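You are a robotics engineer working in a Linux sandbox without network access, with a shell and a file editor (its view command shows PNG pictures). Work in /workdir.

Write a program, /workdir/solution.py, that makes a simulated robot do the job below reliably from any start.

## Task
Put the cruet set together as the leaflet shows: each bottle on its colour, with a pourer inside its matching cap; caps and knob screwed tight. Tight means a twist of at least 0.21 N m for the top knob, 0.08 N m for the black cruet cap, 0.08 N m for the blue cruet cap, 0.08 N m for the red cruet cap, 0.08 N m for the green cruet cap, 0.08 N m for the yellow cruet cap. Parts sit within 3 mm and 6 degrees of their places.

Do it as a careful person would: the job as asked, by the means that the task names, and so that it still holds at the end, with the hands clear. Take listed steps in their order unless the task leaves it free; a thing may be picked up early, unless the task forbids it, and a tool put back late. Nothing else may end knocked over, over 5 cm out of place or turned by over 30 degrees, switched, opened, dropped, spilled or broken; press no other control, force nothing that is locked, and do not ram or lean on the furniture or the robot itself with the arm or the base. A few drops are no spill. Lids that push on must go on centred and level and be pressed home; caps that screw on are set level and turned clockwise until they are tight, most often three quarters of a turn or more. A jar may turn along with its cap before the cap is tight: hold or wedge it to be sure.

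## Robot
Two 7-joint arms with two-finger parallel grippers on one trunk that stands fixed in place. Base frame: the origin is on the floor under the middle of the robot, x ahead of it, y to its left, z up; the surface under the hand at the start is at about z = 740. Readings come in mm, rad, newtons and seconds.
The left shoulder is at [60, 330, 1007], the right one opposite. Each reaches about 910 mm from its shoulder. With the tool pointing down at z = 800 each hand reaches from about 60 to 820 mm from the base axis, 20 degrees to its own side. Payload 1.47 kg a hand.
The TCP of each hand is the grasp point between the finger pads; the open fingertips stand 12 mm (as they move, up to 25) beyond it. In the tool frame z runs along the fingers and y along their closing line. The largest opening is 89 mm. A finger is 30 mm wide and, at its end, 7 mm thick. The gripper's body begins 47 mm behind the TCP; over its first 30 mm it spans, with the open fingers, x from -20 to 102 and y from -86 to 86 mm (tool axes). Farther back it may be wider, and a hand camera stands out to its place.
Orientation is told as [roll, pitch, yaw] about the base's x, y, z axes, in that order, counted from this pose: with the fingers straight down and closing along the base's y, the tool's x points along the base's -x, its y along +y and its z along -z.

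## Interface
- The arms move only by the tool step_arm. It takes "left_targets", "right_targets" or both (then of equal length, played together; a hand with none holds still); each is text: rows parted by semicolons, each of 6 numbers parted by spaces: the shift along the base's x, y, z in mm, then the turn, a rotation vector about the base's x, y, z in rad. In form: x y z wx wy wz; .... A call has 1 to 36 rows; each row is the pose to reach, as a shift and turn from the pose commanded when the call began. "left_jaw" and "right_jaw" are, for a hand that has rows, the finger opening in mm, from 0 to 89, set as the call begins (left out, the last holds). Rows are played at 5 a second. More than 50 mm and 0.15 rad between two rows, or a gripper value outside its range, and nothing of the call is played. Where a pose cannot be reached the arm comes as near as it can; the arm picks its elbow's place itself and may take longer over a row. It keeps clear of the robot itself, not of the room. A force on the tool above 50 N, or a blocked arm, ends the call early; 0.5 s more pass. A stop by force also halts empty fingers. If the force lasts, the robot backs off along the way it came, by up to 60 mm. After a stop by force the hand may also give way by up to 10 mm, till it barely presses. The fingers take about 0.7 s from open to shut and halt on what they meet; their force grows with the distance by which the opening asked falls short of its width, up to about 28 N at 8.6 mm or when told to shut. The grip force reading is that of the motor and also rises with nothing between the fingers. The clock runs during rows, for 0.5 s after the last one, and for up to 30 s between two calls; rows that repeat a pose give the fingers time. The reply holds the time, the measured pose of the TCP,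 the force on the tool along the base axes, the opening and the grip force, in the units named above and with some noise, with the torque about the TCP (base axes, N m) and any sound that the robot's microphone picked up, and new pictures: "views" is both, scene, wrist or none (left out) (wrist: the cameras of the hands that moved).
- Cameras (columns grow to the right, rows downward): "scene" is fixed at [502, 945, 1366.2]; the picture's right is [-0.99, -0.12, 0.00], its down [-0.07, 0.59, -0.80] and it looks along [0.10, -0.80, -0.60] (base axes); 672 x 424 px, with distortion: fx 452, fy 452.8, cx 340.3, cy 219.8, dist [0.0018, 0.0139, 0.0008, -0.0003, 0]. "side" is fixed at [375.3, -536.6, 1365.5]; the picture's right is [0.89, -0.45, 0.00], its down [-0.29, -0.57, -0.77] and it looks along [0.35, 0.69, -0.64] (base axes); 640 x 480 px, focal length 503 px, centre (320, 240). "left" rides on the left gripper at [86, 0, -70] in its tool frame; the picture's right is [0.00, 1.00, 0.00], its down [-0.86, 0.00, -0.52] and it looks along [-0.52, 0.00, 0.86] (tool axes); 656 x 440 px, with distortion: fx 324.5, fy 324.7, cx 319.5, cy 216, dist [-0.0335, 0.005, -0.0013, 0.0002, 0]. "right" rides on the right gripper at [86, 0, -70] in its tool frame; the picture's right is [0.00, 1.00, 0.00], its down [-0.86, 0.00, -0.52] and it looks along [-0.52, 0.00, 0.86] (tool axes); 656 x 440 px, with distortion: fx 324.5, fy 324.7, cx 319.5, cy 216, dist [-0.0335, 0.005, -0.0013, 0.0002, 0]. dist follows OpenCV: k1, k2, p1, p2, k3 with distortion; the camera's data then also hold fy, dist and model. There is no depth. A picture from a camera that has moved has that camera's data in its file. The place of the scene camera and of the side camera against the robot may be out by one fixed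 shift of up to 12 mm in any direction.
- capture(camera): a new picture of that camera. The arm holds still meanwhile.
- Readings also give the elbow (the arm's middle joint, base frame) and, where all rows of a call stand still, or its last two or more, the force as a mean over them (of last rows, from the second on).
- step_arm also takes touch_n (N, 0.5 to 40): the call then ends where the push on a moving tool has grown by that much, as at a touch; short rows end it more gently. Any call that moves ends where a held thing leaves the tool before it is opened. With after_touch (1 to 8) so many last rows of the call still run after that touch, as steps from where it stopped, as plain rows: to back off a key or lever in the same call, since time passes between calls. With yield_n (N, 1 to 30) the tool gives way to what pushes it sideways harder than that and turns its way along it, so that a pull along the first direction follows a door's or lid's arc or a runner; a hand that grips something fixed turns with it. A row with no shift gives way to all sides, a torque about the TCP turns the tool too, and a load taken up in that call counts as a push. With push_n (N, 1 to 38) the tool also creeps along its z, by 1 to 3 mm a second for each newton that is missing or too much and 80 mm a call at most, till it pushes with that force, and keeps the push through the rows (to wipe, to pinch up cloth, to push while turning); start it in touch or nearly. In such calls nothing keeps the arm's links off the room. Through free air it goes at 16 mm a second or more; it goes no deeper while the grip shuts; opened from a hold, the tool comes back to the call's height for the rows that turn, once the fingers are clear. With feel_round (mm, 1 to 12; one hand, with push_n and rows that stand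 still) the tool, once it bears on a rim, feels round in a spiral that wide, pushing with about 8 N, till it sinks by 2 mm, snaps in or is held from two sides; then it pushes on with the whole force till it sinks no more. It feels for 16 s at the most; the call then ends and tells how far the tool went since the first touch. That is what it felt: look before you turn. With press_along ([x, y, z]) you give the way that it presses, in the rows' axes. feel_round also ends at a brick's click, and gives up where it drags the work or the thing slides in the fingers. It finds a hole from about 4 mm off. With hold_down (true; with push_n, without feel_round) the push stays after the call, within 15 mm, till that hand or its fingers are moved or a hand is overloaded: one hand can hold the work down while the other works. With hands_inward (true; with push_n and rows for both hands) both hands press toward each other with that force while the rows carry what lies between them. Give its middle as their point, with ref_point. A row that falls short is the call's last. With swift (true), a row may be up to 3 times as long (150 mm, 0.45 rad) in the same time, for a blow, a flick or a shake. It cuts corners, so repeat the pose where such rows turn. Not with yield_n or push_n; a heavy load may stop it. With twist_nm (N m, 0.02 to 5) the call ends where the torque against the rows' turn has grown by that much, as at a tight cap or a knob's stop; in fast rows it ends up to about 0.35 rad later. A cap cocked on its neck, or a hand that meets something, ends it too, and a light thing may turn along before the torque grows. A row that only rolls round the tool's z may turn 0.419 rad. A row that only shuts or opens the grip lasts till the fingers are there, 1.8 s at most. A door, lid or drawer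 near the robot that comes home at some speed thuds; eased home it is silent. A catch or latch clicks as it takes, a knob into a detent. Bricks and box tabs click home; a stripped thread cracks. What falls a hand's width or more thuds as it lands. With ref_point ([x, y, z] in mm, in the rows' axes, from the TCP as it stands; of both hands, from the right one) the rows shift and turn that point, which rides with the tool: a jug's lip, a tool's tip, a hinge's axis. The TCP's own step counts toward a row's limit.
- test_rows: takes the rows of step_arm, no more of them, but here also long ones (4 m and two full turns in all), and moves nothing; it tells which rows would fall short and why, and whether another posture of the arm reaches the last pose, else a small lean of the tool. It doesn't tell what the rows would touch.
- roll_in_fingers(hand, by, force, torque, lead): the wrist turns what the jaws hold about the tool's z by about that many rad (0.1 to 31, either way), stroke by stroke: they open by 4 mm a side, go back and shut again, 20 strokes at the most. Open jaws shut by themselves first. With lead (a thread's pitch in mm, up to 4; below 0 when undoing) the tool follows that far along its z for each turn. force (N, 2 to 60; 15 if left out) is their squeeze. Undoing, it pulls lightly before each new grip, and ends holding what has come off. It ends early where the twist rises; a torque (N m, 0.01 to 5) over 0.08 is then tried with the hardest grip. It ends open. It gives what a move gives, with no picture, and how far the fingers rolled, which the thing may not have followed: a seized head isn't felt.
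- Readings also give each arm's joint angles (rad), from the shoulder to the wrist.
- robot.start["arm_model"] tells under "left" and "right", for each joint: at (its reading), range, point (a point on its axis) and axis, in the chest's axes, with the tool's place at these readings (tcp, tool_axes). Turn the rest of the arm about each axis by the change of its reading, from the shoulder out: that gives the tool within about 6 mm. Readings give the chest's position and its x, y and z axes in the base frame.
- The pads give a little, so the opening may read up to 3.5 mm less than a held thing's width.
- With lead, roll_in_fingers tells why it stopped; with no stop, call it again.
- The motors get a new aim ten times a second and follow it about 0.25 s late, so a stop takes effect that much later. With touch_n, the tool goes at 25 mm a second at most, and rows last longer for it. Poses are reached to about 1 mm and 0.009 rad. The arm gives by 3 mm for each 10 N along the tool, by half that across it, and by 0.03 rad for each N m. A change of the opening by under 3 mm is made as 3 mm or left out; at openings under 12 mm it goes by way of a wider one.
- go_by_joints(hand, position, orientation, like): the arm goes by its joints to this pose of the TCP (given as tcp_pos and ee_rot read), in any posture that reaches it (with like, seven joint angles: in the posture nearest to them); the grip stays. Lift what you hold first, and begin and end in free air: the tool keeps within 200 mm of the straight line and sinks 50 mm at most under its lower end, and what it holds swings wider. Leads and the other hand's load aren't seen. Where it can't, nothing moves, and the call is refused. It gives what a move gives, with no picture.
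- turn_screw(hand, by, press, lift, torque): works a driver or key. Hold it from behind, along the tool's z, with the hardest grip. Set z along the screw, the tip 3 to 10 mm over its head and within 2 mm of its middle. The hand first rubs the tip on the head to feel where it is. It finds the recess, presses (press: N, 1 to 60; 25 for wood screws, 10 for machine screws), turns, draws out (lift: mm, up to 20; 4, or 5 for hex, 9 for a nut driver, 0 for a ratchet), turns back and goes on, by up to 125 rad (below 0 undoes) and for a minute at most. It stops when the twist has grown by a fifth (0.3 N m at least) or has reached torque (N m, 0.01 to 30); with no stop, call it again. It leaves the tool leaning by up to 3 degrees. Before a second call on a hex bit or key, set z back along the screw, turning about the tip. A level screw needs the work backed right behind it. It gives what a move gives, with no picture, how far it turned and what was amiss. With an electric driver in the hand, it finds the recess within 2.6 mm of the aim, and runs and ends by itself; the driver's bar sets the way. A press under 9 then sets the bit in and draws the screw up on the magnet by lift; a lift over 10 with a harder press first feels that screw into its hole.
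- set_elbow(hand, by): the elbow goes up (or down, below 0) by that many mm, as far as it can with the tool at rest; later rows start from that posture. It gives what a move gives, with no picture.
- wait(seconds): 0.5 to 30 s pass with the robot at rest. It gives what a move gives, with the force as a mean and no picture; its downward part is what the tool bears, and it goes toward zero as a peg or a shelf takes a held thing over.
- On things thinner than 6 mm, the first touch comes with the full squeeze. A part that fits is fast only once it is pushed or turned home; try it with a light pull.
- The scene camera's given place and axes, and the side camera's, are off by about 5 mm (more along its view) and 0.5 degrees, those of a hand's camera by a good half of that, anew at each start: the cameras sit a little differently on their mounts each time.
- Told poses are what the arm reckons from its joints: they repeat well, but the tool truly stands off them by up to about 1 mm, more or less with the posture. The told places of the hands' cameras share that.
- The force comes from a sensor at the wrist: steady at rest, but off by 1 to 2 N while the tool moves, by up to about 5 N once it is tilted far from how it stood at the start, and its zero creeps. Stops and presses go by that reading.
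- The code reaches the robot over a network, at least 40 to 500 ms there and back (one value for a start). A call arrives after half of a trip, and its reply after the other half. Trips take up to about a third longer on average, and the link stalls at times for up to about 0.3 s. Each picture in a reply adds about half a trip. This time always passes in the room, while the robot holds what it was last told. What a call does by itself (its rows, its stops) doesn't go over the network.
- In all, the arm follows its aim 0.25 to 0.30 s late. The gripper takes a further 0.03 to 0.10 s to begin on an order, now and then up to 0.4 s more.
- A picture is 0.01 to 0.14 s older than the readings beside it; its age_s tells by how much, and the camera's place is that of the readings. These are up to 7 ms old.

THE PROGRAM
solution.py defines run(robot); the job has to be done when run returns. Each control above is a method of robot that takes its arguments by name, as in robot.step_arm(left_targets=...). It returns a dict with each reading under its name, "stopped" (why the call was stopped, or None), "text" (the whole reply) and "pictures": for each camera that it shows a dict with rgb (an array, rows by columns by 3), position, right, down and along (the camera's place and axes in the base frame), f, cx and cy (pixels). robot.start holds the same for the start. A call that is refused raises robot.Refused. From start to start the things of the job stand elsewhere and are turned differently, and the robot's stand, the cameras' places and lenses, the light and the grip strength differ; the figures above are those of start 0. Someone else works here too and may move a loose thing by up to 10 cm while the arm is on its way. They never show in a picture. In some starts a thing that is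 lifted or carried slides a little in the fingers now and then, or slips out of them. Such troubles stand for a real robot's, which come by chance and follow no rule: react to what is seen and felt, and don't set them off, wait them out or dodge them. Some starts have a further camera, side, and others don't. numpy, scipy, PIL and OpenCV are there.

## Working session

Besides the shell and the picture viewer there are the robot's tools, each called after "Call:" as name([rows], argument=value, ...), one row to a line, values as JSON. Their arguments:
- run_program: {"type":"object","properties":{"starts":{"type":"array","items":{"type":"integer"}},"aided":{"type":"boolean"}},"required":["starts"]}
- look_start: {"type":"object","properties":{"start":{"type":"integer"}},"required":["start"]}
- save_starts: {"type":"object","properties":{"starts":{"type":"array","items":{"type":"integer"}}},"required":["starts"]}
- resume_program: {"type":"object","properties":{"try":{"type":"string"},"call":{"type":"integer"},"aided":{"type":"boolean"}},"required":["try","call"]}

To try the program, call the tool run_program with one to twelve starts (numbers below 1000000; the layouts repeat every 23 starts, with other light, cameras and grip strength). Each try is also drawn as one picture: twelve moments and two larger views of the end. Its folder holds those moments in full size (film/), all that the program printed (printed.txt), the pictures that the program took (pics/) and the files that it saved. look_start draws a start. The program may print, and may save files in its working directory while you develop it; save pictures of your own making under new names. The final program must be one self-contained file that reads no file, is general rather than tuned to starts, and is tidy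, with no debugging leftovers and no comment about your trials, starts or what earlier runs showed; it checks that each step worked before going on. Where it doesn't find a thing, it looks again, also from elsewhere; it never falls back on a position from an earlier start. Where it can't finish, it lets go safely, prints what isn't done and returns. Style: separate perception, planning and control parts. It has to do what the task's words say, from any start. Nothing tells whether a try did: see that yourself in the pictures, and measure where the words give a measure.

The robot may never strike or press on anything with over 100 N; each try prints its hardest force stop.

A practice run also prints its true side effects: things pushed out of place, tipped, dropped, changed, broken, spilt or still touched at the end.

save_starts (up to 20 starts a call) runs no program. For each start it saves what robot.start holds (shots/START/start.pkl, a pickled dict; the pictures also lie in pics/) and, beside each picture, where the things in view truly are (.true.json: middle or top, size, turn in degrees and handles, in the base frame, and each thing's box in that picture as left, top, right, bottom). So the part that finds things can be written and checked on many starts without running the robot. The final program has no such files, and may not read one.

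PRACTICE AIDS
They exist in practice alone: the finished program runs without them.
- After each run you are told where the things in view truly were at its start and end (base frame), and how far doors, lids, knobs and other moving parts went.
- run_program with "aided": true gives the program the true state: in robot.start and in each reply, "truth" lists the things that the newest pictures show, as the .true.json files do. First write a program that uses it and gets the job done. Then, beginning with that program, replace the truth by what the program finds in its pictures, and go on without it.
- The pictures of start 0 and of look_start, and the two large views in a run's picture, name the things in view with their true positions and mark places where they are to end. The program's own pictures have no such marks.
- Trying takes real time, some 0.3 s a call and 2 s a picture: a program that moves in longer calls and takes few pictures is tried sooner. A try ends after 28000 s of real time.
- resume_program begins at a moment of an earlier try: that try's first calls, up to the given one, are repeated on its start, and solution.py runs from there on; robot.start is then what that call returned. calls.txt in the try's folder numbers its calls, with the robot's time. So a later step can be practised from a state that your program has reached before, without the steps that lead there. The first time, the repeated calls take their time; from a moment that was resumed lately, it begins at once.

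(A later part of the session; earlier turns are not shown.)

```bash
cd /workdir && cat src/50_arm* src/55_skills* src/60_job*
```

```text
# --------------------------------------------------------------------------------------------
# Control: one arm
# --------------------------------------------------------------------------------------------

class Setback(Exception):
    """A step did not work out."""


class Arm(Reach):
    """Drives one arm and keeps its latest readings; load is the Grasp of what it carries."""
    ZERO_AXES = np.diag([-1.0, 1.0, -1.0])

    def __init__(self, robot, side):
        super().__init__(side)
        self.robot, self.camera, self.load = robot, Camera(), None
        self.read(robot.start)
        self.aim = self.pose

    def read(self, reply):
        position, angles, self.force, self.torque, self.joints = (
            np.array(reply[f"{self.side}_{name}"], float) for name in ("tcp_pos", "ee_rot", "force", "wrist_torque", "joint angles"))
        self.pose = Pose(position, Rotation.from_euler("xyz", angles).as_matrix() @ self.ZERO_AXES)
        self.opening = reply[f"{self.side}_width"]

    def rows(self, poses):
        steps = [(*(pose.origin - self.aim.origin), *self.aim.turn_to(pose)) for pose in poses]
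        return {f"{self.side}_targets": "; ".join(" ".join(f"{value:.4f}" for value in step) for step in steps)}

    def play(self, poses, jaw=None, **stops):
        """Goes through poses, one in each row. Returns whether one of the stops asked for ended it."""
        jaws = {} if jaw is None else {f"{self.side}_jaw": float(np.clip(jaw, 0, 89))}
        for first in range(0, len(poses), 36):
            batch = poses[first:first + 36]
            reply = self.robot.step_arm(**self.rows(batch), **jaws, **stops)
            self.read(reply)
            trouble = reply["stopped"] or ("out of reach" in reply["text"] and "a pose is out of reach")
            if not trouble:
                self.aim = batch[-1]
                continue
            way = batch[-1].origin - self.aim.origin
            share = (self.pose.origin - self.aim.origin) @ way / (way @ way + 1e-9)
            self.aim = self.aim.moved(share * way, share * self.aim.turn_to(batch[-1])) if "row's line" in reply["text"] else self.pose
            if "left the tool" in trouble:
                self.load = None
            elif stops and reply["stopped"]:
                return True
            raise Setback(f"{self.side} arm: {trouble}")
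        return False

    def settle(self):
        """In free air: corrects the reckoning of the commanded pose a little by the measured one."""
        self.aim = self.aim.moved(0.2 * (self.pose.origin - self.aim.origin), 0.2 * self.aim.turn_to(self.pose))

    def glide(self, goal, step=35, swing=0.13, rest=1, **options):
        """Goes straight to a pose, by a step and a swing a row. Returns whether a stop ended it."""
        return self.play(self.line(self.aim, goal, step, swing) + [goal] * rest, **options)

    def grip(self, opening):
        self.play([self.aim], jaw=opening)

    def travel(self, goal, relief, opening=None):
        """Goes up and across, to end high above a goal."""
        way = self.route(self.aim, goal, self.load, relief)
        rise = self.line(self.aim, way[0], 25) + way[:1] if way[0].origin[2] > self.aim.origin[2] + 1 else []
        if rise and opening is not None:
            self.play(rise[:-1])
            rise = []
        self.play(rise + way[1:] + way[-1:], jaw=opening)
        self.settle()

    def can_visit(self, stops, relief):
        """Whether the arm can travel to each of these poses in turn, with the load given beside it, and right itself."""
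        last = stops[-1][0].origin
        upright = hand_axes(self.outward(last), 25 * DEG if apart(last, self.shoulder) > 640 else 0)
        keys = [self.aim]
        for goal, load in [*stops, (Pose(at_height(last - 80 * level(self.outward(last)), CRUISE), upright), None)]:
            way = self.route(keys[-1], goal, load, relief)
            keys += [way[i] for i in np.unique(np.linspace(0, len(way) - 1, 10).round().astype(int))] + [goal]
        try:
            return "fall short" not in self.robot.test_rows(**self.rows(keys[1:]))["text"]
        except self.robot.Refused:
            return False

    def home(self):
        """Takes up the posture from which the hand can turn equally far both ways."""
        self.read(self.robot.go_by_joints(hand=self.side, position=[430.0, self.shoulder[1], 980.0],
                                          orientation=[0.0, 0.0, np.pi], like=[0.0, 0.0, 0.0, 2.0, 0.0, 1.3, 0.0]))
        self.aim = self.pose

    def park(self, relief):
        place = np.array([330, 520 * np.sign(self.shoulder[1]), 950])
        if apart(self.pose.origin, place) > 10:
            self.travel(Pose(place, hand_axes(self.outward(place))), relief)

    def look(self):
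        picture = self.robot.capture(camera=self.side)["pictures"][self.side]
        return View(picture, self.pose.origin, self.pose.axes, self.opening, self.camera)


# --------------------------------------------------------------------------------------------
# Control: taking, inserting and screwing
# --------------------------------------------------------------------------------------------

def approach(arm, goal):
    """Goes straight to a pose, ready to stop at a touch, and slowly at the end so as to meet it closely."""
    way = goal.origin - arm.aim.origin
    close = goal.moved(-way * 6 / max(6, norm(way)))
    touched = arm.play(arm.line(arm.aim, close, 35) + arm.line(close, goal, 1.3), touch_n=4)
    if touched and norm(arm.pose.origin - goal.origin) > 2.5:
        raise Setback(f"the {arm.side} hand met something")


def clasp(arm, width):
    arm.grip(0)
    if abs(arm.opening - width) > 2.5:
        raise Setback(f"the {arm.side} hand shut to {arm.opening:.0f} mm instead of {width:.0f} mm")


def pick(arm, grasp, relief):
    arm.travel(grasp.pose, relief, grasp.opening)
    approach(arm, grasp.pose)
    clasp(arm, grasp.width)
    miss = grasp.pose.to_own(arm.pose.origin) * [1, 0, 1]
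    arm.load = replace(grasp, pose=grasp.pose.moved(grasp.pose.axes @ miss))
    arm.glide(arm.aim.raised(25), 8, rest=0)


def let_go(arm, gap):
    """Takes the push off the load and opens the fingers; returns the load as it then lies."""
    if arm.force[2] > 2:
        arm.glide(arm.aim.raised(arm.force[2] / 2), 1)
    part, arm.load = arm.load.at(arm.pose), None
    arm.grip(arm.opening + 2 * gap)
    return part


def set_down(arm, pose, relief):
    """Lowers the load till it touches; returns it as it then lies."""
    arm.travel(pose, relief)
    if not arm.glide(pose.raised(10), rest=0, touch_n=3):
        arm.glide(pose.raised(-4), 1, touch_n=2)
    return let_go(arm, 6)


def feel_in(arm):
    """Feels round on a rim for the hole; returns whether the load sank."""
    height = arm.pose.origin[2]
    arm.play([arm.aim] * 3, feel_round=4, push_n=6)
    return arm.pose.origin[2] < height - 2


def insert(arm, goal):
    """Lowers the load toward its seat, which it is in at the goal; returns whether it went in."""
    entry, inside, rest = WAY_IN[arm.load.part.shape]
    approach(arm, goal.raised(entry + 6))
    for _ in range(3):
        arm.glide(goal.raised(rest - 3), 1.3, touch_n=3)
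        height = arm.pose.origin[2] - goal.origin[2]
        if height < inside or not feel_in(arm):
            break
        goal = replace(goal, origin=at_height(arm.pose.origin, goal.origin[2]))
    return arm.pose.origin[2] - goal.origin[2] < inside


class Screwing:
    """Turns a knob or a cap clockwise in strokes; each begins at a pose and sweeps an angle."""
    PRESS = 2.5  # how far the hand aims below the part, to push it lightly

    def __init__(self, arm, shape, begin, sweep):
        self.arm, self.begin, self.sweep = arm, begin, sweep
        self.pitch, self.tight, self.enough = THREADS[shape]
        self.width = STANDING_GRIP[shape][1]

    @property
    def turned(self):
        return self.arm.twist(self.begin) - self.arm.twist(self.arm.aim)

    def pose(self, angle, press):
        return self.begin.moved(-UP * (press + self.pitch * angle / (2 * np.pi)), -UP * angle)

    def take(self):
        self.arm.glide(self.begin, swing=0.38)
        self.idle = self.arm.torque[2]
        clasp(self.arm, self.width)
        self.arm.glide(self.pose(0, self.PRESS), rest=0)

    def leave(self):
        end = self.pose(self.turned, 0)
        self.arm.glide(end, rest=0, jaw=self.width + 7)
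        self.begin = replace(self.begin, origin=end.origin)

    def run_down(self, turns, torque):
        """Turns briskly till the part resists with a torque; returns whether it did within so many turns."""
        for _ in range(int(np.ceil(turns * 2 * np.pi / self.sweep))):
            self.take()
            seated = self.arm.glide(self.pose(self.sweep, self.PRESS), swing=0.25, rest=0, twist_nm=torque)
            self.leave()
            if seated:
                return True
        return False

    def tighten(self, strokes):
        """Turns bit by bit up to the torque aimed at; returns the greatest torque that the part bore."""
        borne = 0.0
        for _ in range(strokes):
            self.take()
            while borne < self.enough and self.turned < self.sweep - 0.01:
                step = np.clip(0.3 * (1 - (self.arm.torque[2] - self.idle) / self.enough), 0.05, 0.3)
                self.arm.glide(self.pose(min(self.sweep, self.turned + step), self.PRESS), swing=0.1)
                borne = max(borne, self.arm.torque[2] - self.idle)
            self.leave()
            if borne >= 1.25 * self.tight:
                break
        return borne


def touch_top(arm, part):
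    """Feels with shut fingers how far the top of a part is above where it belongs."""
    arm.glide(grip_pose(part, part.shape.height, 0, arm.aim.axes, -13))
    arm.grip(0)
    goal = grip_pose(part, part.shape.height, 0, arm.aim.axes, 0)
    arm.glide(goal.raised(-4), 1.2, touch_n=2)
    proud = arm.pose.origin[2] - goal.origin[2]
    arm.glide(goal.raised(20))
    return proud


# --------------------------------------------------------------------------------------------
# The job
# --------------------------------------------------------------------------------------------

# Where each camera goes to see the whole table: x, y and the hand's lean in degrees.
SURVEY = {"left": [(470, 600, 36), (670, 600, 33), (670, 380, 33), (670, 160, 33), (470, 160, 36), (470, 380, 36)],
          "right": [(470, -240, 36), (690, -240, 33), (690, -110, 33), (670, 20, 33), (470, 20, 36), (470, -110, 36)]}


class Job:
    """Goes through the leaflet's steps, looking before each and checking it afterwards."""

    def __init__(self, robot):
        self.robot, self.bench = robot, Bench()
        self.arms = {side: Arm(robot, side) for side in ("left", "right")}
        self.left, self.right = self.arms.values()
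        self.finger_views = []
        self.tightened = []

    def use(self, side):
        """An arm, with the other one out of its way."""
        self.arms["left" if side == "right" else "right"].park(self.bench.relief())
        return self.arms[side]

    def look_from(self, arm, pose, opening=None):
        arm.travel(pose, self.bench.relief(), opening)
        if arm.aim.origin[2] > pose.origin[2] + 5 and arm.glide(pose, touch_n=4):
            raise Setback(f"the {arm.side} hand met something")
        return arm.look()

    # Getting ready

    def calibrate_cameras(self):
        for arm in self.arms.values():
            arm.home()
        for arm in self.arms.values():
            arm.glide(Pose(np.array([380, arm.shoulder[1], 930]), hand_axes(0.0, 25 * DEG)), jaw=0)
            views = [arm.look()]
            arm.grip(89)
            views.append(arm.look())
            find_fingers(arm.camera, views)
            calibrate(views)
            arm.camera.tint = table_tint(views[0])
            self.finger_views += views

    def survey(self, offset=(0, 0, 0)):
        """Looks over the whole table and finds the stand and the loose parts anew."""
        bench, views = self.bench, []
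        for side in ("right", "left"):
            arm = self.use(side)
            for x, y, lean in SURVEY[side]:
                eye = np.array([x, y, TABLE + 315]) + offset
                axes = hand_axes(arm.outward(eye), lean * DEG)
                views.append(self.look_from(arm, Pose(eye - axes @ EYE, axes), 89))
        if not bench.mats:
            mats = find_mats(views)
            if len(mats) < 2:
                raise Setback("the mats were not found")
            *bench.mats, bench.leaflet = calibrate(self.finger_views, views, [*mats, find_leaflet(views, mats)])
        stand = find_stand(views, stand_with(tuple(bench.fitted)))
        if not stand:
            raise Setback("the stand was not found")
        bench.stand = replace(stand, shape=STAND)
        wanted = [part.kind for part in KIT[len(bench.fitted):]]
        bench.loose = [upmost(part) for part in Finder(views, [stand, bench.leaflet], bench.mats, work_area(bench.mats)).find(wanted)]
        LOG('SURVEY', brief(stand), len(wanted), len(bench.loose), *map(brief, bench.loose))

    def see_stand(self, views, others=()):
        """Takes the stand's place from these views."""
        bench = self.bench
        stand = track(bench.assembly(), views, [*bench.loose, *others])
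        if stand.score < 0.3:
            raise Setback("the stand is not where it was")
        bench.stand = replace(stand, shape=STAND)
        bench.stand = refine(bench.stand, views, SLIDE_AND_TURN, [*bench.things(bench.stand), *others], (3, 2, 2))
        LOG('STAND', brief(stand), brief(bench.stand))

    def look_at_stand(self, place=None, twist=0.0):
        """A view with the left camera over the stand or over a place on it."""
        arm = self.left
        place = self.bench.stand.origin if place is None else place
        axes = hand_axes(arm.outward(place) + twist)
        view = self.look_from(arm, Pose(at_height(place, CRUISE) - axes @ [35, 0, 0], axes), 89)
        self.see_stand([view])
        return view

    def draw_up_stand(self):
        """Brings the stand to where both hands can work on it."""
        arm, bench = self.use("left"), self.bench
        self.look_at_stand()
        spot = work_spot(bench.relief(bench.stand), bench.mats)
        LOG('SPOT', spot)
        if apart(spot, bench.stand.origin) > 30:
            station, width = STANDING_GRIP[STAND]
            pose = grip_pose(bench.stand, station, width, hand_axes(arm.outward(bench.stand.origin)))
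            pick(arm, Grasp("left", bench.stand, pose, width, 40), bench.relief())
            stand = set_down(arm, arm.load.pose_for(spot, pose.axes), bench.relief(bench.stand))
            bench.stand = resting(STAND, stand.origin, TABLE, stand.heading)
        views = [self.look_at_stand(twist=twist * DEG) for twist in (-135, -45, 45, 135)]
        bench.stand, = calibrate(self.finger_views, views, [bench.stand], bench.loose)
        LOG('CAL', brief(bench.stand), arm.camera.shift, arm.camera.turn * 1000)

    # Loose parts

    def plans(self, part):
        """The ways to take a part next, each with a pose to let go at, or with None if it can go to its seat."""
        relief = self.bench.relief(part)
        ready = grasps(self.left, part, relief, straight=True) if stands(part) else []
        return [(grasp, None) for grasp in ready] or transfers(part, relief, self.bench.mats)

    def inspect(self, part, grasp):
        """Finds a loose part anew, from close by, with the hand that is to take it."""
        arm, bench = self.use(grasp.side), self.bench
        poses = viewpoints(arm, part, grasp.pose, bench.things(part), bench.relief(), 2 if stands(part) else 3)
        seen = find_again(part, [self.look_from(arm, pose, 89) for pose in poses], bench.things(part), bench.mats)
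        LOG('INSPECT', brief(part), '->', brief(seen)); near(self.robot, part)
        if not seen:
            raise Setback(f"the {part.name} is not where it was")
        bench.loose[bench.loose.index(part)] = seen
        return seen

    def fetch(self, kind):
        """Gets a part of this kind into the left hand, upright."""
        bench = self.bench
        parts = [part for part in bench.loose if part.kind == kind]
        if not parts:
            raise Setback(f"no {kind[1]} {kind[0].name} was found")
        part = min(parts, key=lambda part: 300 * part.tilt + apart(part.origin, self.left.shoulder))
        for _ in range(8):
            plans = self.plans(part)
            if not plans:
                raise Setback(f"the {part.name} cannot be taken where it lies")
            arm = self.arms[plans[0][0].side]
            part = self.inspect(part, plans[0][0])
            plans = [plan for plan in self.plans(part) if plan[0].side == arm.side]
            for grasp, release in plans[:25]:
                if arm.can_visit([(grasp.pose, None)] + ([(release, grasp)] if release else []), bench.relief()):
                    break
            else:
                continue
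            LOG('GRASP', arm.side, '%.1f' % grasp.merit, grasp.opening, arm.coordinates(grasp.pose), arm.coordinates(release) if release else 'final')
            pick(arm, grasp, bench.relief())
            bench.loose.remove(part)
            if not release:
                return
            part = upmost(set_down(arm, release, bench.relief()))
            bench.loose.append(part)
        raise Setback(f"the {part.name} could not be stood up")

    # Fitting

    def aim_at_seat(self, step):
        """Looks at the load and at its seat; returns the pose that puts the one in the other."""
        arm, bench = self.left, self.bench
        goal = seating(arm, arm.load, bench.on_stand(step), bench.relief())
        view = self.look_from(arm, arm.above(goal.moved(-45 * goal.axes[:, 0] + (WAY_IN[step.shape][0] + 14) * UP), arm.load, bench.relief()))
        held = arm.load.at(arm.pose)
        seen = find_in_hand(held, view)
        LOG('INHAND', held.name, (seen.origin - held.origin) @ arm.pose.axes, held.turn_to(seen) @ arm.pose.axes / DEG, '%.2f' % seen.score, brief(held)); near(self.robot, held)
        self.see_stand([view], [held])
        seat = bench.on_stand(step)
        if step.shape in (POURER, CAP):
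            below = KIT[KIT.index(step) - 5]
            neck = refine(bench.on_stand(below), [view], SLIDE, [held, *bench.things(below)], (6, 4, 3, 2))
            LOG('NECK', (neck.origin - seat.origin)[:2], neck.score)
            seat = replace(seat, origin=at_height(neck.origin, seat.origin[2]))
        return seating(arm, arm.load, seat, bench.relief())

    def fit(self, step):
        arm, bench = self.left, self.bench
        LOG('==== FIT', step.name)
        self.fetch(step.kind)
        for _ in range(3):
            goal = self.aim_at_seat(step)
            LOG('GOAL', goal.origin)
            arm.travel(goal, bench.relief())
            if insert(arm, goal):
                break
        else:
            raise Setback(f"the {step.name} did not go in")
        part = let_go(arm, 4)
        if step.shape in THREADS:
            axes = hand_axes(arm.outward(part.origin) + 2.3)
            Screwing(arm, step.shape, grip_pose(part, *STANDING_GRIP[step.shape], axes), 4.6).run_down(1 if step.shape is KNOB else 2.8, 0.06)
        view = self.look_at_stand(bench.on_stand(step).origin)
        seat = bench.on_stand(step)
        seen = refine(seat, [view], (2, 2, 4, 0, 0, 0.1), bench.things(), (6, 4, 3, 2))
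        LOG('CHECK', step.name, seen.origin - seat.origin, '%.1f deg' % (seat.turn_to(seen)[2] / DEG), '%.2f' % seen.score); near(self.robot, seat)
        bench.fitted.append(step)

    def align_guard(self):
        """Turns the guard till its rings are right over the stand's."""
        arm, bench, step = self.use("left"), self.bench, KIT[1]
        for _ in range(4):
            view = self.look_at_stand()
            seat = bench.on_stand(step)
            guard = find_guard_turn(seat, view, bench.things(step))
            error = wrap(guard.heading - seat.heading, SLOT_ANGLE)
            LOG('GUARD', '%.1f' % (error / DEG), brief(guard)); near(self.robot, guard); near(self.robot, bench.stand)
            if abs(error) < 1.2 * DEG:
                return
            pose = ring_grip(arm, guard, bench.relief(step))
            arm.travel(pose, bench.relief(), RING_WIDTH + 10)
            approach(arm, pose)
            clasp(arm, RING_WIDTH)
            arm.play([pose.moved(turn=-UP * angle, about=seat.origin) for angle in np.linspace(0, error, 8)])
            arm.grip(RING_WIDTH + 10)
        raise Setback("the guard's rings are not over the stand's")

    # Tightening

    def tighten_knob(self, step):
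        LOG('==== TIGHTEN', step.name)
        left, right, bench = self.left, self.use("right"), self.bench
        pose = pressing(right, bench.stand, bench.relief())
        right.travel(pose, bench.relief(), 0)
        approach(right, pose.raised(6))
        if not right.glide(pose.raised(-6), 1, touch_n=3):
            raise Setback("the right hand missed the stand")
        right.glide(right.aim.raised(-4), 1)
        self.look_at_stand()
        knob = bench.on_stand(step)
        begin = grip_pose(knob.raised(4), *STANDING_GRIP[KNOB], hand_axes(left.outward(knob.origin) + 2.3))
        left.travel(begin, bench.relief(), 42)
        approach(left, begin)
        screwing = Screwing(left, KNOB, begin, 4.6)
        screwing.run_down(8, 0.08)
        borne = screwing.tighten(1)
        LOG('BORNE', borne, 'PROUD', touch_top(left, knob))
        left.park(bench.relief())
        right.park(bench.relief())
        self.tightened.append(step)

    def turn_stand(self, angle):
        """Turns the stand clockwise by its knob."""
        arm, bench = self.left, self.bench
        knob = bench.on_stand(KIT[3])
        begin = grip_pose(knob, *STANDING_GRIP[KNOB], hand_axes(arm.outward(knob.origin) + angle / 2))
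        arm.travel(begin, bench.relief(), 42)
        approach(arm, begin)
        clasp(arm, STANDING_GRIP[KNOB][1])
        arm.glide(begin.moved(turn=-UP * angle), swing=0.1)
        arm.grip(42)
        bench.stand = bench.stand.moved(turn=-UP * angle)

    def tighten_cap(self):
        left, right, bench = self.left, self.right, self.bench
        self.look_at_stand()
        ahead = {step: (bench.stand.heading + heading_of(step.origin) - HOLD_HEADING - np.pi + 0.1) % (2 * np.pi) - 0.1
                 for step in KIT if step.shape is CAP and step not in self.tightened}
        step = min(ahead, key=ahead.get)
        LOG('==== TIGHTEN', step.name, ahead[step])
        if ahead[step] > 0.1:
            return self.turn_stand(min(ahead[step], 4))
        cap = bench.on_stand(step)
        hold = holding(replace(cap, origin=at_height(cap.origin, bench.stand.middle[2])))
        ready = hold.moved(-70 * level(HOLD_HEADING))
        if norm(right.pose.origin - ready.origin) > 30:
            left.park(bench.relief())
            right.travel(ready, bench.relief(), 60)
            approach(right, ready)
        approach(right, hold)
        clasp(right, 42)
        axes = hand_axes(HOLD_HEADING + 45 * DEG)
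        view = self.look_from(left, Pose(at_height(cap.origin, CRUISE) - hand_axes(HOLD_HEADING) @ [20, 0, 0], hand_axes(HOLD_HEADING)), 42)
        seen = refine(cap, [view], SLIDE, bench.things(step), (8, 6, 4, 3, 2))
        LOG('CAP', seen.origin - cap.origin, seen.score); near(self.robot, cap)
        begin = grip_pose(seen, *STANDING_GRIP[CAP], axes)
        left.glide(replace(begin, origin=at_height(begin.origin, CRUISE)))
        approach(left, begin)
        borne = Screwing(left, CAP, begin, 90 * DEG).tighten(12)
        LOG('BORNE', borne, 'PROUD', touch_top(left, seen))
        right.grip(60)
        right.glide(ready, 15)
        self.tightened.append(step)

    # The whole

    def put_aside(self, arm):
        """Sets a load down at a free spot, or else where it was taken from."""
        relief = self.bench.relief()
        ways = set_downs(arm, arm.load, free_spots(relief, self.bench.mats), relief)
        set_down(arm, ways[0][1] if ways else arm.load.pose, relief)

    def clear_hands(self):
        for arm in self.arms.values():
            if arm.load:
                self.put_aside(arm)
            arm.grip(arm.opening + 8)
            arm.park(self.bench.relief())

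    def tighten_caps(self):
        while len(self.tightened) < 6:
            self.tighten_cap()

    def tasks(self):
        yield self.draw_up_stand
        for step in KIT:
            yield partial(self.fit, step)
            if step.shape is KNOB:
                yield partial(self.tighten_knob, step)
            if step.shape in (GUARD, KNOB):
                yield self.align_guard
        yield self.tighten_caps

    def run(self):
        tasks, setbacks = RESTORE(self, [self.calibrate_cameras, self.survey, *self.tasks()]), 0
        while tasks and setbacks < 5:
            try:
                SAVE(self, len(tasks))
                tasks[0]()
                tasks.pop(0)
            except Setback as setback:
                print(setback)
                setbacks += 1
                self.clear_hands()
                self.survey()
        self.clear_hands()


def run(robot):
    Job(robot).run()
```

```bash
cd /workdir && cat dev/tail.py dev/mk.sh dev/res.sh dev/sm.py dev/lg.py dev/ed.py dev/lib.py dev/t13.py dev/t9.py; ls runs | tail -20
```

```text
# ---- dev tail ----
import pickle as _pk, time as _tm, builtins as _bi, traceback as _tb
np.set_printoptions(precision=1, suppress=True, linewidth=200)
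_log = open('log.txt', 'w'); _ncall = [0]; _T = [0.0]; _TRUTH = {}; _nview = [0]
def LOG(*a): _log.write('[%d %.0f] ' % (_ncall[0], _T[0]) + ' '.join(map(str, a)) + '\n'); _log.flush()
def print(*a): LOG('PRINT', *a); _bi.print(*a)
def brief(p): return p and '%s(%.1f,%.1f,%.1f t%.0f h%.1f s%.2f)' % (p.name, *p.origin, p.tilt / DEG, p.heading / DEG, p.score)
class _Spy:
    def __init__(s, r): s.r = r; s.start = r.start; s.Refused = r.Refused; s.truth = None
    def __getattr__(s, n):
        f = getattr(s.r, n)
        def g(**k):
            try: l = f(**k)
            except s.r.Refused as e: _ncall[0] += 1; LOG('  REFUSED', n, e); raise
            _ncall[0] += 1; _T[0] = l.get('t', _T[0])
            if n == 'capture': s.truth = l.get('truth'); return l
            extra = [x for x in l['text'].split('\n') if not x.startswith(('t:', 'left_', 'right_', 'chest')) and 'joints allow' not in x]
            extra = [x.split('; the commanded')[0].replace('the force on the tool changed by as much as was asked', 'TOUCH') for x in extra]
            for h in ('left', 'right'):
                if (h + '_targets' in k or k.get('hand') == h) and h + '_tcp_pos' in l:
                    o = ' '.join('%s=%.3g' % (a.split('_')[-1] if 'jaw' in a else a, b) for a, b in k.items() if isinstance(b, (int, float)))
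                    LOG('  .', h[0], k.get(h + '_targets', '').count(';') + 1, o or '', l[h + '_tcp_pos'], l[h + '_ee_rot'], 'F', l[h + '_force'], 'T', l[h + '_wrist_torque'], 'w', l[h + '_width'], 'q', ' '.join('%.1f' % x for x in l[h + '_joint angles']), extra or '')
            if n == 'test_rows': LOG('  . test', l['text'][:300])
            return l
        return g
def truth(robot, cam='scene', show=()):
    T = {}
    for t in robot.capture(camera=cam).get('truth') or []:
        T.setdefault(t['name'], []).append(t)
        if any(k in t['name'] for k in show): LOG('   TRUTH', t['name'], t['centre'], t['yaw'], t['tilt'], t['foot_top_z'])
    return T
def near(robot, part):
    key = {'bottle': 'banded', 'guard': 'ring guard', 'knob': 'knob'}.get(part.shape.name, part.shape.name)
    T = [t for t in getattr(robot, 'truth', None) or [] if key in t['name'] and part.colour in t['name']]
    for t in sorted(T, key=lambda t: norm(t['centre'] - part.middle))[:1]: LOG('   TRUTH', t['name'], t['centre'], t['yaw'], t['tilt'], t['foot_top_z'])
import io as _io, base64 as _b64
_IDS = {**{'s' + v.name: v for v in list(globals().values()) if isinstance(v, (Shape, Slab))}, **{'k%d' % i: p for i, p in enumerate(KIT)}}
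class _P(_pk.Pickler):
    def persistent_id(s, o): return next((k for k, v in _IDS.items() if v is o), None) if isinstance(o, (Shape, Slab, Part)) else None
class _U(_pk.Unpickler):
    def persistent_load(s, k): return _IDS[k]
def _pack(v): return [_pack(x) for x in v] if isinstance(v, list) else ('PART', dict(vars(v))) if isinstance(v, Part) and v not in KIT else v
def _unpack(v): return [_unpack(x) for x in v] if isinstance(v, list) else Part(**v[1]) if isinstance(v, tuple) and v[0] == 'PART' else v
def SAVE(job, n):
    with open('state%d.pkl' % _ncall[0], 'wb') as f:
        _P(f).dump((n, _ncall[0], {k: _pack(v) for k, v in vars(job.bench).items()}, {h: vars(a.camera) for h, a in job.arms.items()}, job.tightened))
def RESTORE(job, tasks):
    if '_STATE' not in globals(): return tasks
    n, calls, b, cams, job.tightened = _U(_io.BytesIO(_b64.b64decode(_STATE))).load(); _ncall[0] += calls
    vars(job.bench).update({k: _unpack(v) for k, v in b.items()})
    for h, c in cams.items(): vars(job.arms[h].camera).update(c)
    return tasks[-n:]
_look = Arm.look
def _look2(s):
    v = _look(s); v.n = _nview[0]; _nview[0] += 1
    d = dict(v.picture); d['rgb'] = cv2.imencode('.png', d['rgb'])[1]
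    d.update(hand=s.side, tcp=v.tcp, axes=v.tool_axes, width=v.opening, truth=getattr(s.robot, 'truth', None), call=_ncall[0], cam=dict(vars(s.camera)))
    with open('views.pkl', 'ab') as f: _pk.dump(d, f)
    LOG('  . view', v.n)
    return v
Arm.look = _look2
_run = run
def run(robot):
    t0 = _tm.process_time()
    robot = _Spy(robot)
    if '_STATE' in globals(): robot.start = robot.wait(seconds=0.5)
    try: _run(robot)
    except Exception: LOG(_tb.format_exc()[-1500:]); _bi.print(_tb.format_exc()[-150:])
    LOG('END cpu %.0f' % (_tm.process_time() - t0))
#!/bin/sh
# mk.sh [extra files] : builds solution.py with the dev tail
cd /workdir; cat src/*.py "$@" dev/tail.py > solution.py; python3 -m py_compile solution.py
#!/bin/sh
# res.sh RUN CALL : builds solution.py to resume from that saved state
cd /workdir; echo "_STATE = '$(base64 -w0 runs/$1/state$2.pkl)'" > tmp/state.py; shift; shift; dev/mk.sh tmp/state.py "$@"
#!/usr/bin/env python3
# sm.py RUN [from] : one line per step
import sys,re,glob
for f in sorted(glob.glob(f'/workdir/runs/{sys.argv[1]}/log.txt')):
    a=int(sys.argv[2]) if len(sys.argv)>2 else 0; out='\n'+f.split('/')[-2]; last=''
    for l in open(f):
        m=re.match(r'\[(\d+) \d+\] +(\S+) ?(.*)',l)
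        if not m: out+='\n'+l.rstrip()[:150]; continue
        n,k,r=int(m[1]),m[2],m[3]
        if n<a: continue
        nums=lambda s:[float(x) for x in re.findall(r'-?\d+\.?\d*(?:e[-+]\d+)?',s)]
        if k=='====': out+=f'\n{n} {r[:22]}:'
        elif k=='INSPECT':
            x,y=(nums(s) for s in r.split('->'))
            out+=' I(none)' if not y else ' I(%.0f t%d %.2f)'%(((x[0]-y[0])**2+(x[1]-y[1])**2)**.5,y[3],y[5])
        elif k=='GRASP': out+=' '+r[0].upper()+('' if 'final' in r else 'hop')
        elif k=='INHAND': x=nums(r); out+=' H(%.1f %.1f t%.1f %.2f)'%(x[0],x[2],x[4],x[6])
        elif k=='NECK': x=nums(r); out+=' N(%.1f %.1f %.2f)'%tuple(x)
        elif k=='CHECK': x=nums(r); out+=' C(%.1f %.1f %.1f %.2f)'%(*x[:3],x[4])
        elif k=='GUARD': out+=' G'+r.split()[0]
        elif k=='BORNE': out+=' B%.3f P%.1f'%tuple(nums(r))
        elif k=='PRINT': out+=f' !!{n} '+r[:90]
        elif k=='SURVEY': out+=' S%d/%d'%tuple(nums(r)[7:5:-1])
        elif k=='REFUSED': out+=f' REFUSED{n}'
        elif k=='.' and 'feel_round' in r: out+=f' FEEL{n}'
        elif k=='.' and 'heard' in r: out+=f' {n}'+re.search('heard[^\']*',r)[0][6:]
        elif k=='.' and 'fall short' in r: out+=' x'
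        elif k=='END': out+=' END '+l[1:l.index(']')]+' '+r
    print(out)
#!/usr/bin/env python3
# lg.py RUN first last [q] : log lines of these calls
import sys,re,glob
a,b=int(sys.argv[2]),int(sys.argv[3])
for l in open(glob.glob(f'/workdir/runs/{sys.argv[1]}/log.txt')[0]):
    m=re.match(r'\[(\d+) ',l)
    if m and a<=int(m.group(1))<=b:
        l=re.sub(r'^\[(\d+) \d+\] +\.? ?',r'\1 ',l.rstrip()).replace(', ',' ')
        if len(sys.argv)<5: l=re.sub(r' q( -?\d\.\d){7}','',l); l=re.sub(r'\] \[\S+ \S+ (\S+)\] F',r'] y\1 F',l)
        print(l.replace('stopped in ','').replace(' (left hand)','').replace(' (right hand)','')[:230])
def sub(p,a,b):
    p='/workdir/'+p; s=open(p).read(); assert s.count(a)==1,(p,s.count(a),a); open(p,'w').write(s.replace(a,b))
def between(p,a,b,new):
    p='/workdir/'+p; s=open(p).read(); i=s.index(a); j=s.index(b,i+1) if b else len(s); open(p,'w').write(s[:i]+new+s[j:])
import glob,pickle,time,sys
for _f in sorted(glob.glob('/workdir/src/*.py')): exec(compile(open(_f).read(),_f,'exec'))
np.set_printoptions(precision=2,suppress=True,linewidth=160)
ALL=[23,24,25,26,4,5,6,7,8,9,10,11]; OLD=[0,1,2,3]
def shots(s): return pickle.load(open(f'/workdir/data/s{s}.pkl','rb'))
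def mkview(d,cam): return View(d,d['tcp'],d['axes'],d['width'],cam)
def truths(S):
    T={}
    for d in S:
        for t in d['truth'] or []:
            T[(t['name'],tuple(np.round(np.array(t['centre'])/8)) if t['name']=='pourer' else 0)]=t
    out=[]
    for t in T.values():
        if not any(o['name']==t['name'] and norm(np.subtract(o['centre'],t['centre']))<4 for o in out): out.append(t)
    return out
def overlay(view,parts,centre=None,half=60,zoom=4,others=(),gamma=0.7):
    im=np.clip(view.picture['rgb']/view.camera.tint*0.7,0,1)**gamma
    im=(255*im[...,::-1]).astype(np.uint8)
    if centre is None: c=np.array([328,220.]); size=(656*zoom,440*zoom)
    else: c=view.project(np.array(centre,float)); size=(int(2*half*zoom),)*2
    M=np.array([[zoom,0,size[0]/2-zoom*c[0]],[0,zoom,size[1]/2-zoom*c[1]]])
    out=cv2.warpAffine(im,M,size,flags=cv2.INTER_CUBIC)
    for p in parts:
        pts,_=visible_edges(p,view,[o for o in others if o is not p])
        for q in view.project(pts)@M[:,:2].T+M[:,2]:
            if 0<=q[0]<size[0]-1 and 0<=q[1]<size[1]-1: out[int(q[1]+.5-(zoom>2)*.5):int(q[1]+.5-(zoom>2)*.5)+1+(zoom>2),int(q[0]+.5-(zoom>2)*.5):int(q[0]+.5-(zoom>2)*.5)+1+(zoom>2)]=(255,0,255)
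    return out
def sheet(ims,cols,name='a'):
    h=max(i.shape[0] for i in ims); w=max(i.shape[1] for i in ims)
    ims=[np.pad(i,((0,h-i.shape[0]),(0,w-i.shape[1]),(0,0))) for i in ims]
    while len(ims)%cols: ims.append(ims[0]*0)
    cv2.imwrite(f'/workdir/tmp/{name}.png',np.vstack([np.hstack(ims[i:i+cols]) for i in range(0,len(ims),cols)]))
def label(im,t): cv2.putText(im,t,(3,13),0,.45,(0,255,255),1); return im

def shape_of(t):
    n=t['name']
    for k,sh in (('stand',STAND),('guard',GUARD),('short',SHORT_SLEEVE),('long',LONG_SLEEVE),('knob',KNOB),('cap',CAP),('banded',BOTTLE),('pourer',POURER)):
        if k in n: return sh
def setup(s):
    S=shots(s); cams={}; FV=[]
    for h,i in (('left',0),('right',2)):
        cam=cams[h]=Camera()
        F=[mkview(d,cam) for d in S[i:i+2]]; find_fingers(cam,F); calibrate(F); FV+=F; cam.tint=table_tint(F[0])
    V=[mkview(d,cams[d['hand']]) for d in S if d['name']=='s']
    mats=find_mats(V); leaf=find_leaflet(V,mats); cams['fixed']=calibrate(FV,V,mats+[leaf])
    return S,cams,V
CANDS=[]
EXTRA=[]
def DEBUG(c,*a): CANDS.extend(c); a and EXTRA.append(a)
KINDS=[(SHORT_SLEEVE,''),(GUARD,''),(LONG_SLEEVE,''),(KNOB,'')]+[(BOTTLE,c) for c in COLOURS]+[(POURER,'')]*5+[(CAP,c) for c in COLOURS]
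def brief(p): return '%s(%d,%d,%d t%d %.2f)'%(p.name.replace(' sleeve','').replace(' bottle','B').replace(' cap','C').replace('pourer','P'),*p.middle.round(),round(p.tilt/DEG),p.score)
def found(s):
    SH={v.name:v for v in globals().values() if isinstance(v,(Shape,Slab))}
    F=[Part(SH[n],o,a,c) for n,o,a,c in pickle.load(open(f'/workdir/data/found{s}.pkl','rb'))]
    return F+fittings_of(F[:2])
def oblique(p,V,F,want):
    W=[v for v in V if v.sees(p.skin(),[f for f in F if f is not p and f.shape is BOTTLE]).mean()>.95] or V
    return min(W,key=lambda v:abs(np.arctan2(apart(v.eye,p.middle),300)/DEG-want))
def views_of(run,only=None):
    f=open(glob.glob(f'/workdir/runs/{run}/views.pkl')[0],'rb'); out=[]
    while True:
        try: d=pickle.load(f)
        except EOFError: break
        if only is not None and len(out) not in only: out.append(None); continue
        d['rgb']=cv2.imdecode(d['rgb'],1); cam=Camera(); vars(cam).update(d['cam']); out.append(mkview(d,cam))
    return out
def LOG(*a): print(*a)
exec(open('/workdir/dev/lib.py').read())
cv2.setNumThreads(1)
def lean(p): return round(np.degrees(np.arccos(min(1,-p.axes[2,2])))*np.sign(p.axes[2,0]+1e-9))
def one(s):
    F=found(s); mats=F[:2]; out='%d:'%s; t0=time.time()
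    for kind in KINDS:
        P=[f for f in F if f.kind==kind]
        if not P: continue
        p=min(P,key=lambda p:p.origin[0]-p.origin[1]); F.remove(p); rel=Relief(F); o=''
        for hop in range(5):
            G=grasps(Reach('left'),p,rel,True) if stands(p) else []
            if G: o+='' if G[0].merit>5.5 else ' final%.1f'%G[0].merit; break
            T=transfers(p,rel,mats)
            if not T: o+=' NONE'+brief(p); break
            g,pose=T[0]; q=upmost(g.at(pose))
            o+=' %s%d'%(g.side[0],lean(g.pose))+('' if stands(p) and g.merit>4.5 else '>%d t%d>%d m%.1f'%(lean(pose),round(p.tilt/DEG),round(q.tilt/DEG),g.merit))
            p=resting(q.shape,q.middle,float(rel.under(q.middle)),q.heading,q.shape.rests[np.argmin(abs(q.shape.rests-q.tilt))])
        if o: out+=' |'+brief(p).split('(')[0]+o
    return out+' (%ds)'%(time.time()-t0)
from multiprocessing import Pool
with Pool(2) as p:
    for r in p.imap(one,[int(a) for a in sys.argv[1:]] or ALL): print(r)
exec(open('/workdir/dev/lib.py').read())
cv2.setNumThreads(1)
def one(s):
    S,cams,V=setup(s); T=[time.time()]; CANDS.clear()
    *mats,leaf=cams['fixed']; st=find_stand(V); T.append(time.time())
    F=Finder(V,[st,leaf],mats,work_area(mats)).find(KINDS); T.append(time.time())
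    rej=[c for c in best(CANDS,99) if c not in F and c.score>.17 and not any(overlap(c,f) and f.score>c.score+.12 for f in F) and not any(c.shape is f.shape and c.colour==f.colour and norm(c.middle-f.middle)<12 for f in F)]
    pickle.dump([(p.shape.name,p.origin,p.axes,p.colour) for p in mats+[leaf,st]+F],open(f'/workdir/data/found{s}.pkl','wb'))
    bad=[t['name']+str(t['centre'])+str(t['tilt']) for t in truths(S) if shape_of(t) not in (None,STAND,GUARD) and not any(f.shape is shape_of(t) and norm(f.along(f.shape.height/2)-t['centre'])<3.5 and (abs(f.tilt/DEG-t['tilt'])<8) for f in F)]
    return '%d n=%d t=%s low %s\n   rej %s BAD %s'%(s,len(F),np.diff(T).round(),' '.join(map(brief,best(F,99)[-3:])),' '.join(map(brief,rej[:3])),bad)
from multiprocessing import Pool
with Pool(2) as p:
    for r in p.imap(one,[int(a) for a in sys.argv[1:]] or ALL): print(r)
015_start10
015_start11
015_start23
015_start24
015_start25
015_start26
015_start4
015_start5
015_start6
015_start7
015_start8
015_start9
016_start5
017_start5
018_start5
019_start5
019_start7
020_start23
020_start5
020_start7
```

```bash
cd /workdir && dev/sm.py '020*'; ls runs/020_start7 | head -50; du -sh runs; df -h /workdir | tail -1
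```

```text
020_start23 S19/19
56 FIT short sleeve: I(0 t0 0.76) L H(-0.6 -0.1 t-1.1 0.51) C(0.1 0.5 0.1 0.48)
77 FIT guard: I(0 t0 0.84) L H(-0.3 0.6 t0.6 0.62) C(-0.2 0.5 0.6 0.84) G-0.5
99 FIT long sleeve: I(1 t0 0.74) L H(-0.1 -0.8 t-1.1 0.61) C(-0.0 0.0 0.4 0.53)
119 FIT knob: I(1 t1 0.57) L H(-0.1 0.2 t0.8 0.49) C(-0.1 -0.1 5.7 0.70)
148 TIGHTEN knob: B0.320 P-1.0 G-0.5
205 FIT blue bottle: I(1 t0 0.78) L H(-0.1 0.2 t-0.0 0.67) C(0.0 -0.1 0.6 0.72)
225 FIT red bottle: I(1 t0 0.72) Rhop I(1 t0 0.71) L H(0.4 -0.1 t0.3 0.61) C(1.0 0.4 0.4 0.72)
261 FIT green bottle: I(0 t0 0.75) Rhop I(0 t0 0.71) L H(0.3 -0.1 t0.1 0.68) C(0.2 -0.0 0.2 0.70)
297 FIT yellow bottle: I(1 t0 0.78) L H(0.2 -0.1 t0.1 0.62) C(0.0 -0.1 0.4 0.72)
318 FIT black bottle: I(0 t0 0.80) Lhop I(0 t0 0.69) L H(-0.3 -0.0 t-0.2 0.61) C(-0.3 -0.6 0.1 0.72)
352 FIT pourer: I(0 t0 0.51) L H(-0.4 1.2 t0.9 0.61) N(-0.2 -0.1 0.74) C(-0.1 0.1 0.3 0.54)
371 FIT pourer: I(1 t0 0.52) L H(-1.0 1.3 t0.3 0.58) N(0.9 0.4 0.66) C(0.8 0.5 -0.1 0.55)
391 FIT pourer: I(1 t1 0.47) Rhop I(1 t1 0.60) L H(-0.4 1.3 t1.1 0.61) N(0.4 0.1 0.70) C(-0.2 -0.0 -0.3 0.55)
426 FIT pourer: I(1 t1 0.58) Rhop I(1 t1 0.61) L H(-0.1 0.9 t0.5 0.54) N(-0.1 -0.2 0.69) C(-0.2 0.2 0.6 0.52)
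461 FIT pourer: I(1 t73 0.40) Rhop I(1 t73 0.36) x x Rhop I(1 t72 0.37) x x Rhop I(1 t73 0.35) x Rhop I(0 t73 0.37) x x Rhop I(0 t72 0.39) x x Rhop I(1 t73 0.38) x x Rhop I(0 t73 0.40) x x Rhop !!603 the pourer could not be stood up S6/6
631 FIT pourer: I(1 t73 0.41) Lhop I(0 t73 0.40) Lhop I(1 t73 0.37) x x Rhop I(0 t73 0.35) x Rhop I(1 t73 0.38) x x Rhop I(1 t72 0.36) x x Rhop I(0 t72 0.38) x Rhop I(1 t72 0.38) x x Rhop !!770 the pourer could not be stood up S6/6
798 FIT pourer: I(0 t73 0.40) Lhop I(1 t72 0.33) x x Rhop I(0 t72 0.36) x x Rhop I(0 t73 0.39) x x Rhop I(1 t73 0.37) x Rhop I(0 t74 0.39) x Rhop I(1 t73 0.35) x x Rhop I(1 t72 0.34) x x Rhop !!939 the pourer could not be stood up S6/6
967 FIT pourer: I(0 t73 0.40) Lhop I(0 t73 0.39) Lhop I(1 t72 0.37) x x Rhop I(0 t73 0.41) x x Rhop I(0 t73 0.39) x x Rhop I(1 t73 0.39) x x Rhop I(1 t73 0.39) x x Rhop I(0 t72 0.40) x Rhop !!1107 the pourer could not be stood up S6/6
1135 FIT pourer: I(0 t73 0.43) Lhop I(0 t73 0.42) Lhop I(1 t73 0.42) Lhop I(0 t73 0.40) Lhop I(1 t72 0.38) x x Rhop I(1 t74 0.36) x Rhop I(0 t73 0.37) x Rhop I(0 t73 0.36) x Rhop !!1269 the pourer could not be stood up S6/6 END 1300 2791 cpu 482

020_start5 S19/19
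56 FIT short sleeve: I(0 t0 0.80) L H(-0.8 0.0 t-0.0 0.48) C(0.0 0.6 0.1 0.56)
77 FIT guard: I(0 t0 0.91) L H(-0.5 0.1 t0.9 0.75) C(-0.2 0.1 -2.5 0.68) G-3.3 G-0.4
107 FIT long sleeve: I(0 t0 0.81) L H(0.0 -0.6 t-1.0 0.63) FEEL124 C(-0.6 0.1 1.4 0.60)
129 FIT knob: I(0 t1 0.74) L H(2.5 0.8 t3.3 0.16) FEEL145 H(3.3 1.1 t5.9 0.25) !!147 the stand is not where it was
    goal = self.aim_at_seat(step)
  File "solution.py", line 1764, in aim_at_seat
    self.see_stand([view], [held])
    ~~~~~~~~~~~~~~^^^^^^^^^^^^^^^^
  File "solution.py", line 1677, in see_stand
    raise Setback("the stand is not where it was")
<run_path>.Setback: the stand is not where it was

During handling of the above exception, another exception occurred:

Traceback (most recent call last):
  File "solution.py", line 1994, in run
    try: _run(robot)
         ~~~~^^^^^^^
  File "solution.py", line 1926, in run
    Job(robot).run()
    ~~~~~~~~~~~~~~^^
  File "solution.py", line 1920, in run
    self.clear_hands()
    ~~~~~~~~~~~~~~~~^^
  File "solution.py", line 1892, in clear_hands
    self.put_aside(arm)
    ~~~~~~~~~~~~~~^^^^^
  File "solution.py", line 1887, in put_aside
    set_down(arm, ways[0][1] if ways else arm.load.pose, relief)
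    ~~~~~~~~^^^^^^^^^^^^^^^^^^^^^^^^^^^^^^^^^^^^^^^^^^^^^^^^^^^^
  File "solution.py", line 1516, in set_down
    arm.travel(pose, relief)
    ~~~~~~~~~~^^^^^^^^^^^^^^
  File "solution.py", line 1445, in travel
    self.play(rise + way[1:] + way[-1:], jaw=opening)
    ~~~~~~~~~^^^^^^^^^^^^^^^^^^^^^^^^^^^^^^^^^^^^^^^^
  File "solution.py", line 1424, in play
    raise Setback(f"{self.side} arm: {trouble}")
<run_path>.Setback: left arm: stopped in row 8 (left hand): the force on the tool passed its limit at 79 N (the readings are from after the stop); the
 END 148 321 cpu 36

020_start7 S19/19
56 FIT short sleeve: I(1 t0 0.73) L H(-0.6 -0.0 t-1.3 0.50) C(0.1 -0.8 0.1 0.41)
77 FIT guard: I(1 t0 0.86) L H(-0.4 -0.1 t0.7 0.71) C(-0.2 0.3 0.9 0.87) G-0.7
99 FIT long sleeve: I(1 t0 0.82) L H(-0.3 -0.5 t-0.7 0.60) C(0.1 -0.4 0.6 0.54)
119 FIT knob: I(1 t1 0.66) L H(-1.0 1.4 t1.6 0.52) C(-0.1 -0.3 6.2 0.77)
148 TIGHTEN knob: B0.310 P-0.8 G-0.8
208 FIT blue bottle: I(1 t0 0.79) L H(0.2 -0.5 t0.1 0.68) FEEL224 C(1.2 0.8 0.9 0.77)
229 FIT red bottle: I(1 t0 0.79) Lhop I(1 t0 0.72) L H(-0.4 0.4 t0.1 0.67) C(-0.2 -0.9 0.5 0.76)
263 FIT green bottle: I(1 t0 0.82) L H(0.8 0.4 t0.2 0.69) C(1.1 0.4 0.5 0.73)
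283 FIT yellow bottle: I(1 t0 0.82) L H(0.8 -0.2 t0.2 0.71) FEEL300 C(0.3 0.7 1.6 0.75)
305 FIT black bottle: I(1 t0 0.75) Rhop I(0 t0 0.71) L H(-0.6 -0.5 t-0.5 0.67) C(-0.8 0.4 0.3 0.71)
342 FIT pourer: I(1 t0 0.56) L H(-0.6 0.4 t1.0 0.58) N(1.2 1.0 0.77) C(0.7 0.8 -1.5 0.49)
361 FIT pourer: I(1 t1 0.63) L H(-0.8 0.9 t0.6 0.57) N(-0.1 -0.8 0.77) C(-0.1 -0.8 -0.1 0.63)
380 FIT pourer: I(1 t1 0.62) Rhop I(1 t1 0.61) L H(-0.5 1.1 t1.0 0.55) N(1.1 0.7 0.74) C(0.8 0.7 -0.7 0.62)
415 FIT pourer: I(0 t0 0.68) Rhop I(1 t1 0.59) L H(-0.5 1.0 t0.5 0.51) N(-0.0 0.7 0.75) C(0.7 0.5 2.0 0.55)
450 FIT pourer: I(0 t1 0.65) Rhop I(2 t1 0.60) L H(-0.5 0.2 t0.7 0.53) N(-0.9 0.3 0.68) C(0.4 0.1 4.1 0.56)
485 FIT blue cap: I(34 t90 0.75) x x x Lhop I(0 t91 0.80) Rhop I(1 t1 0.81) L H(0.0 0.3 t2.6 0.58) N(0.9 0.7 0.58) C(1.3 0.9 0.6 0.76)
556 FIT red cap: I(1 t0 0.81) L H(0.3 -0.1 t0.4 0.56) N(-0.0 -0.8 0.57) C(0.8 -1.5 0.5 0.75)
590 FIT green cap: I(1 t1 0.83) Rhop I(1 t0 0.78) L H(0.3 -0.1 t2.1 0.59) N(1.1 0.7 0.60) C(1.4 0.6 1.6 0.73)
640 FIT yellow cap: I(0 t1 0.84) Rhop I(1 t0 0.83) L H(-0.3 0.3 t1.3 0.61) N(-0.2 1.0 0.57) C(0.6 0.6 1.5 0.76)
690 FIT black cap: I(1 t1 0.63) Rhop I(1 t1 0.71) L H(-0.6 1.7 t0.5 0.63) N(-1.3 0.8 0.60) C(-0.1 0.8 1.6 0.72)
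742 TIGHTEN red cap 0.6313: !!750 the stand is not where it was S0/0
780 TIGHTEN red cap 0.4269:
788 TIGHTEN red cap 0.1145:
796 TIGHTEN red cap 0.0672: B0.180 P-0.9
818 TIGHTEN green cap 1.32:
826 TIGHTEN green cap 0.16:
834 TIGHTEN green cap 0.09: B0.170 P-0.9
853 TIGHTEN yellow cap 1.3:
861 TIGHTEN yellow cap 0.1:
869 TIGHTEN yellow cap 0.1:
877 TIGHTEN yellow cap 0.1:
885 TIGHTEN yellow cap 0.1:
893 TIGHTEN yellow cap 0.1:
901 TIGHTEN yellow cap 0.1:
909 TIGHTEN yellow cap 0.1:
917 TIGHTEN yellow cap 0.1:
925 TIGHTEN yellow cap 0.1:
933 TIGHTEN yellow cap 0.1:
941 TIGHTEN yellow cap 0.1:
949 TIGHTEN yellow cap 0.1:
957 TIGHTEN yellow cap 0.1:
965 TIGHTEN yellow cap 0.1:
973 TIGHTEN yellow cap 0.1:
981 TIGHTEN yellow cap 0.1:
989 TIGHTEN yellow cap 0.1:
997 TIGHTEN yellow cap 0.1:
1005 TIGHTEN yellow cap 0.1:
1013 TIGHTEN yellow cap 0.1:
1021 TIGHTEN yellow cap 0.1:
1029 TIGHTEN yellow cap 0.1:
1037 TIGHTEN yellow cap 0.1:
1045 TIGHTEN yellow cap 0.1:
1053 TIGHTEN yellow cap 0.1:
1061 TIGHTEN yellow cap 0.1:
1069 TIGHTEN yellow cap 0.0: B0.150 P-0.9
1088 TIGHTEN black cap 1.34:
1096 TIGHTEN black cap 0.16:
1104 TIGHTEN black cap 0.11:
1112 TIGHTEN black cap 0.06: B0.150 P-0.9
1131 TIGHTEN blue cap 1.320:
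1139 TIGHTEN blue cap 0.216:
1147 TIGHTEN blue cap 0.116:
1155 TIGHTEN blue cap 0.103:
1163 TIGHTEN blue cap 0.102:
1171 TIGHTEN blue cap 0.102:
1179 TIGHTEN blue cap 0.100:
1187 TIGHTEN blue cap 0.091: B0.210 P-0.8 END 1208 2443 cpu 129
calls.txt
film
film.png
log.txt
pics
printed.txt
solution.py
state0.pkl
state10.pkl
state119.pkl
state148.pkl
state206.pkl
state208.pkl
state229.pkl
state263.pkl
state283.pkl
state305.pkl
state342.pkl
state361.pkl
state37.pkl
state380.pkl
state415.pkl
state450.pkl
state485.pkl
state556.pkl
state56.pkl
state590.pkl
state640.pkl
state690.pkl
state740.pkl
state77.pkl
state778.pkl
state97.pkl
state99.pkl
views.pkl
1.2G	runs
/dev/vda        252G  2.9G   79G   4% /
```

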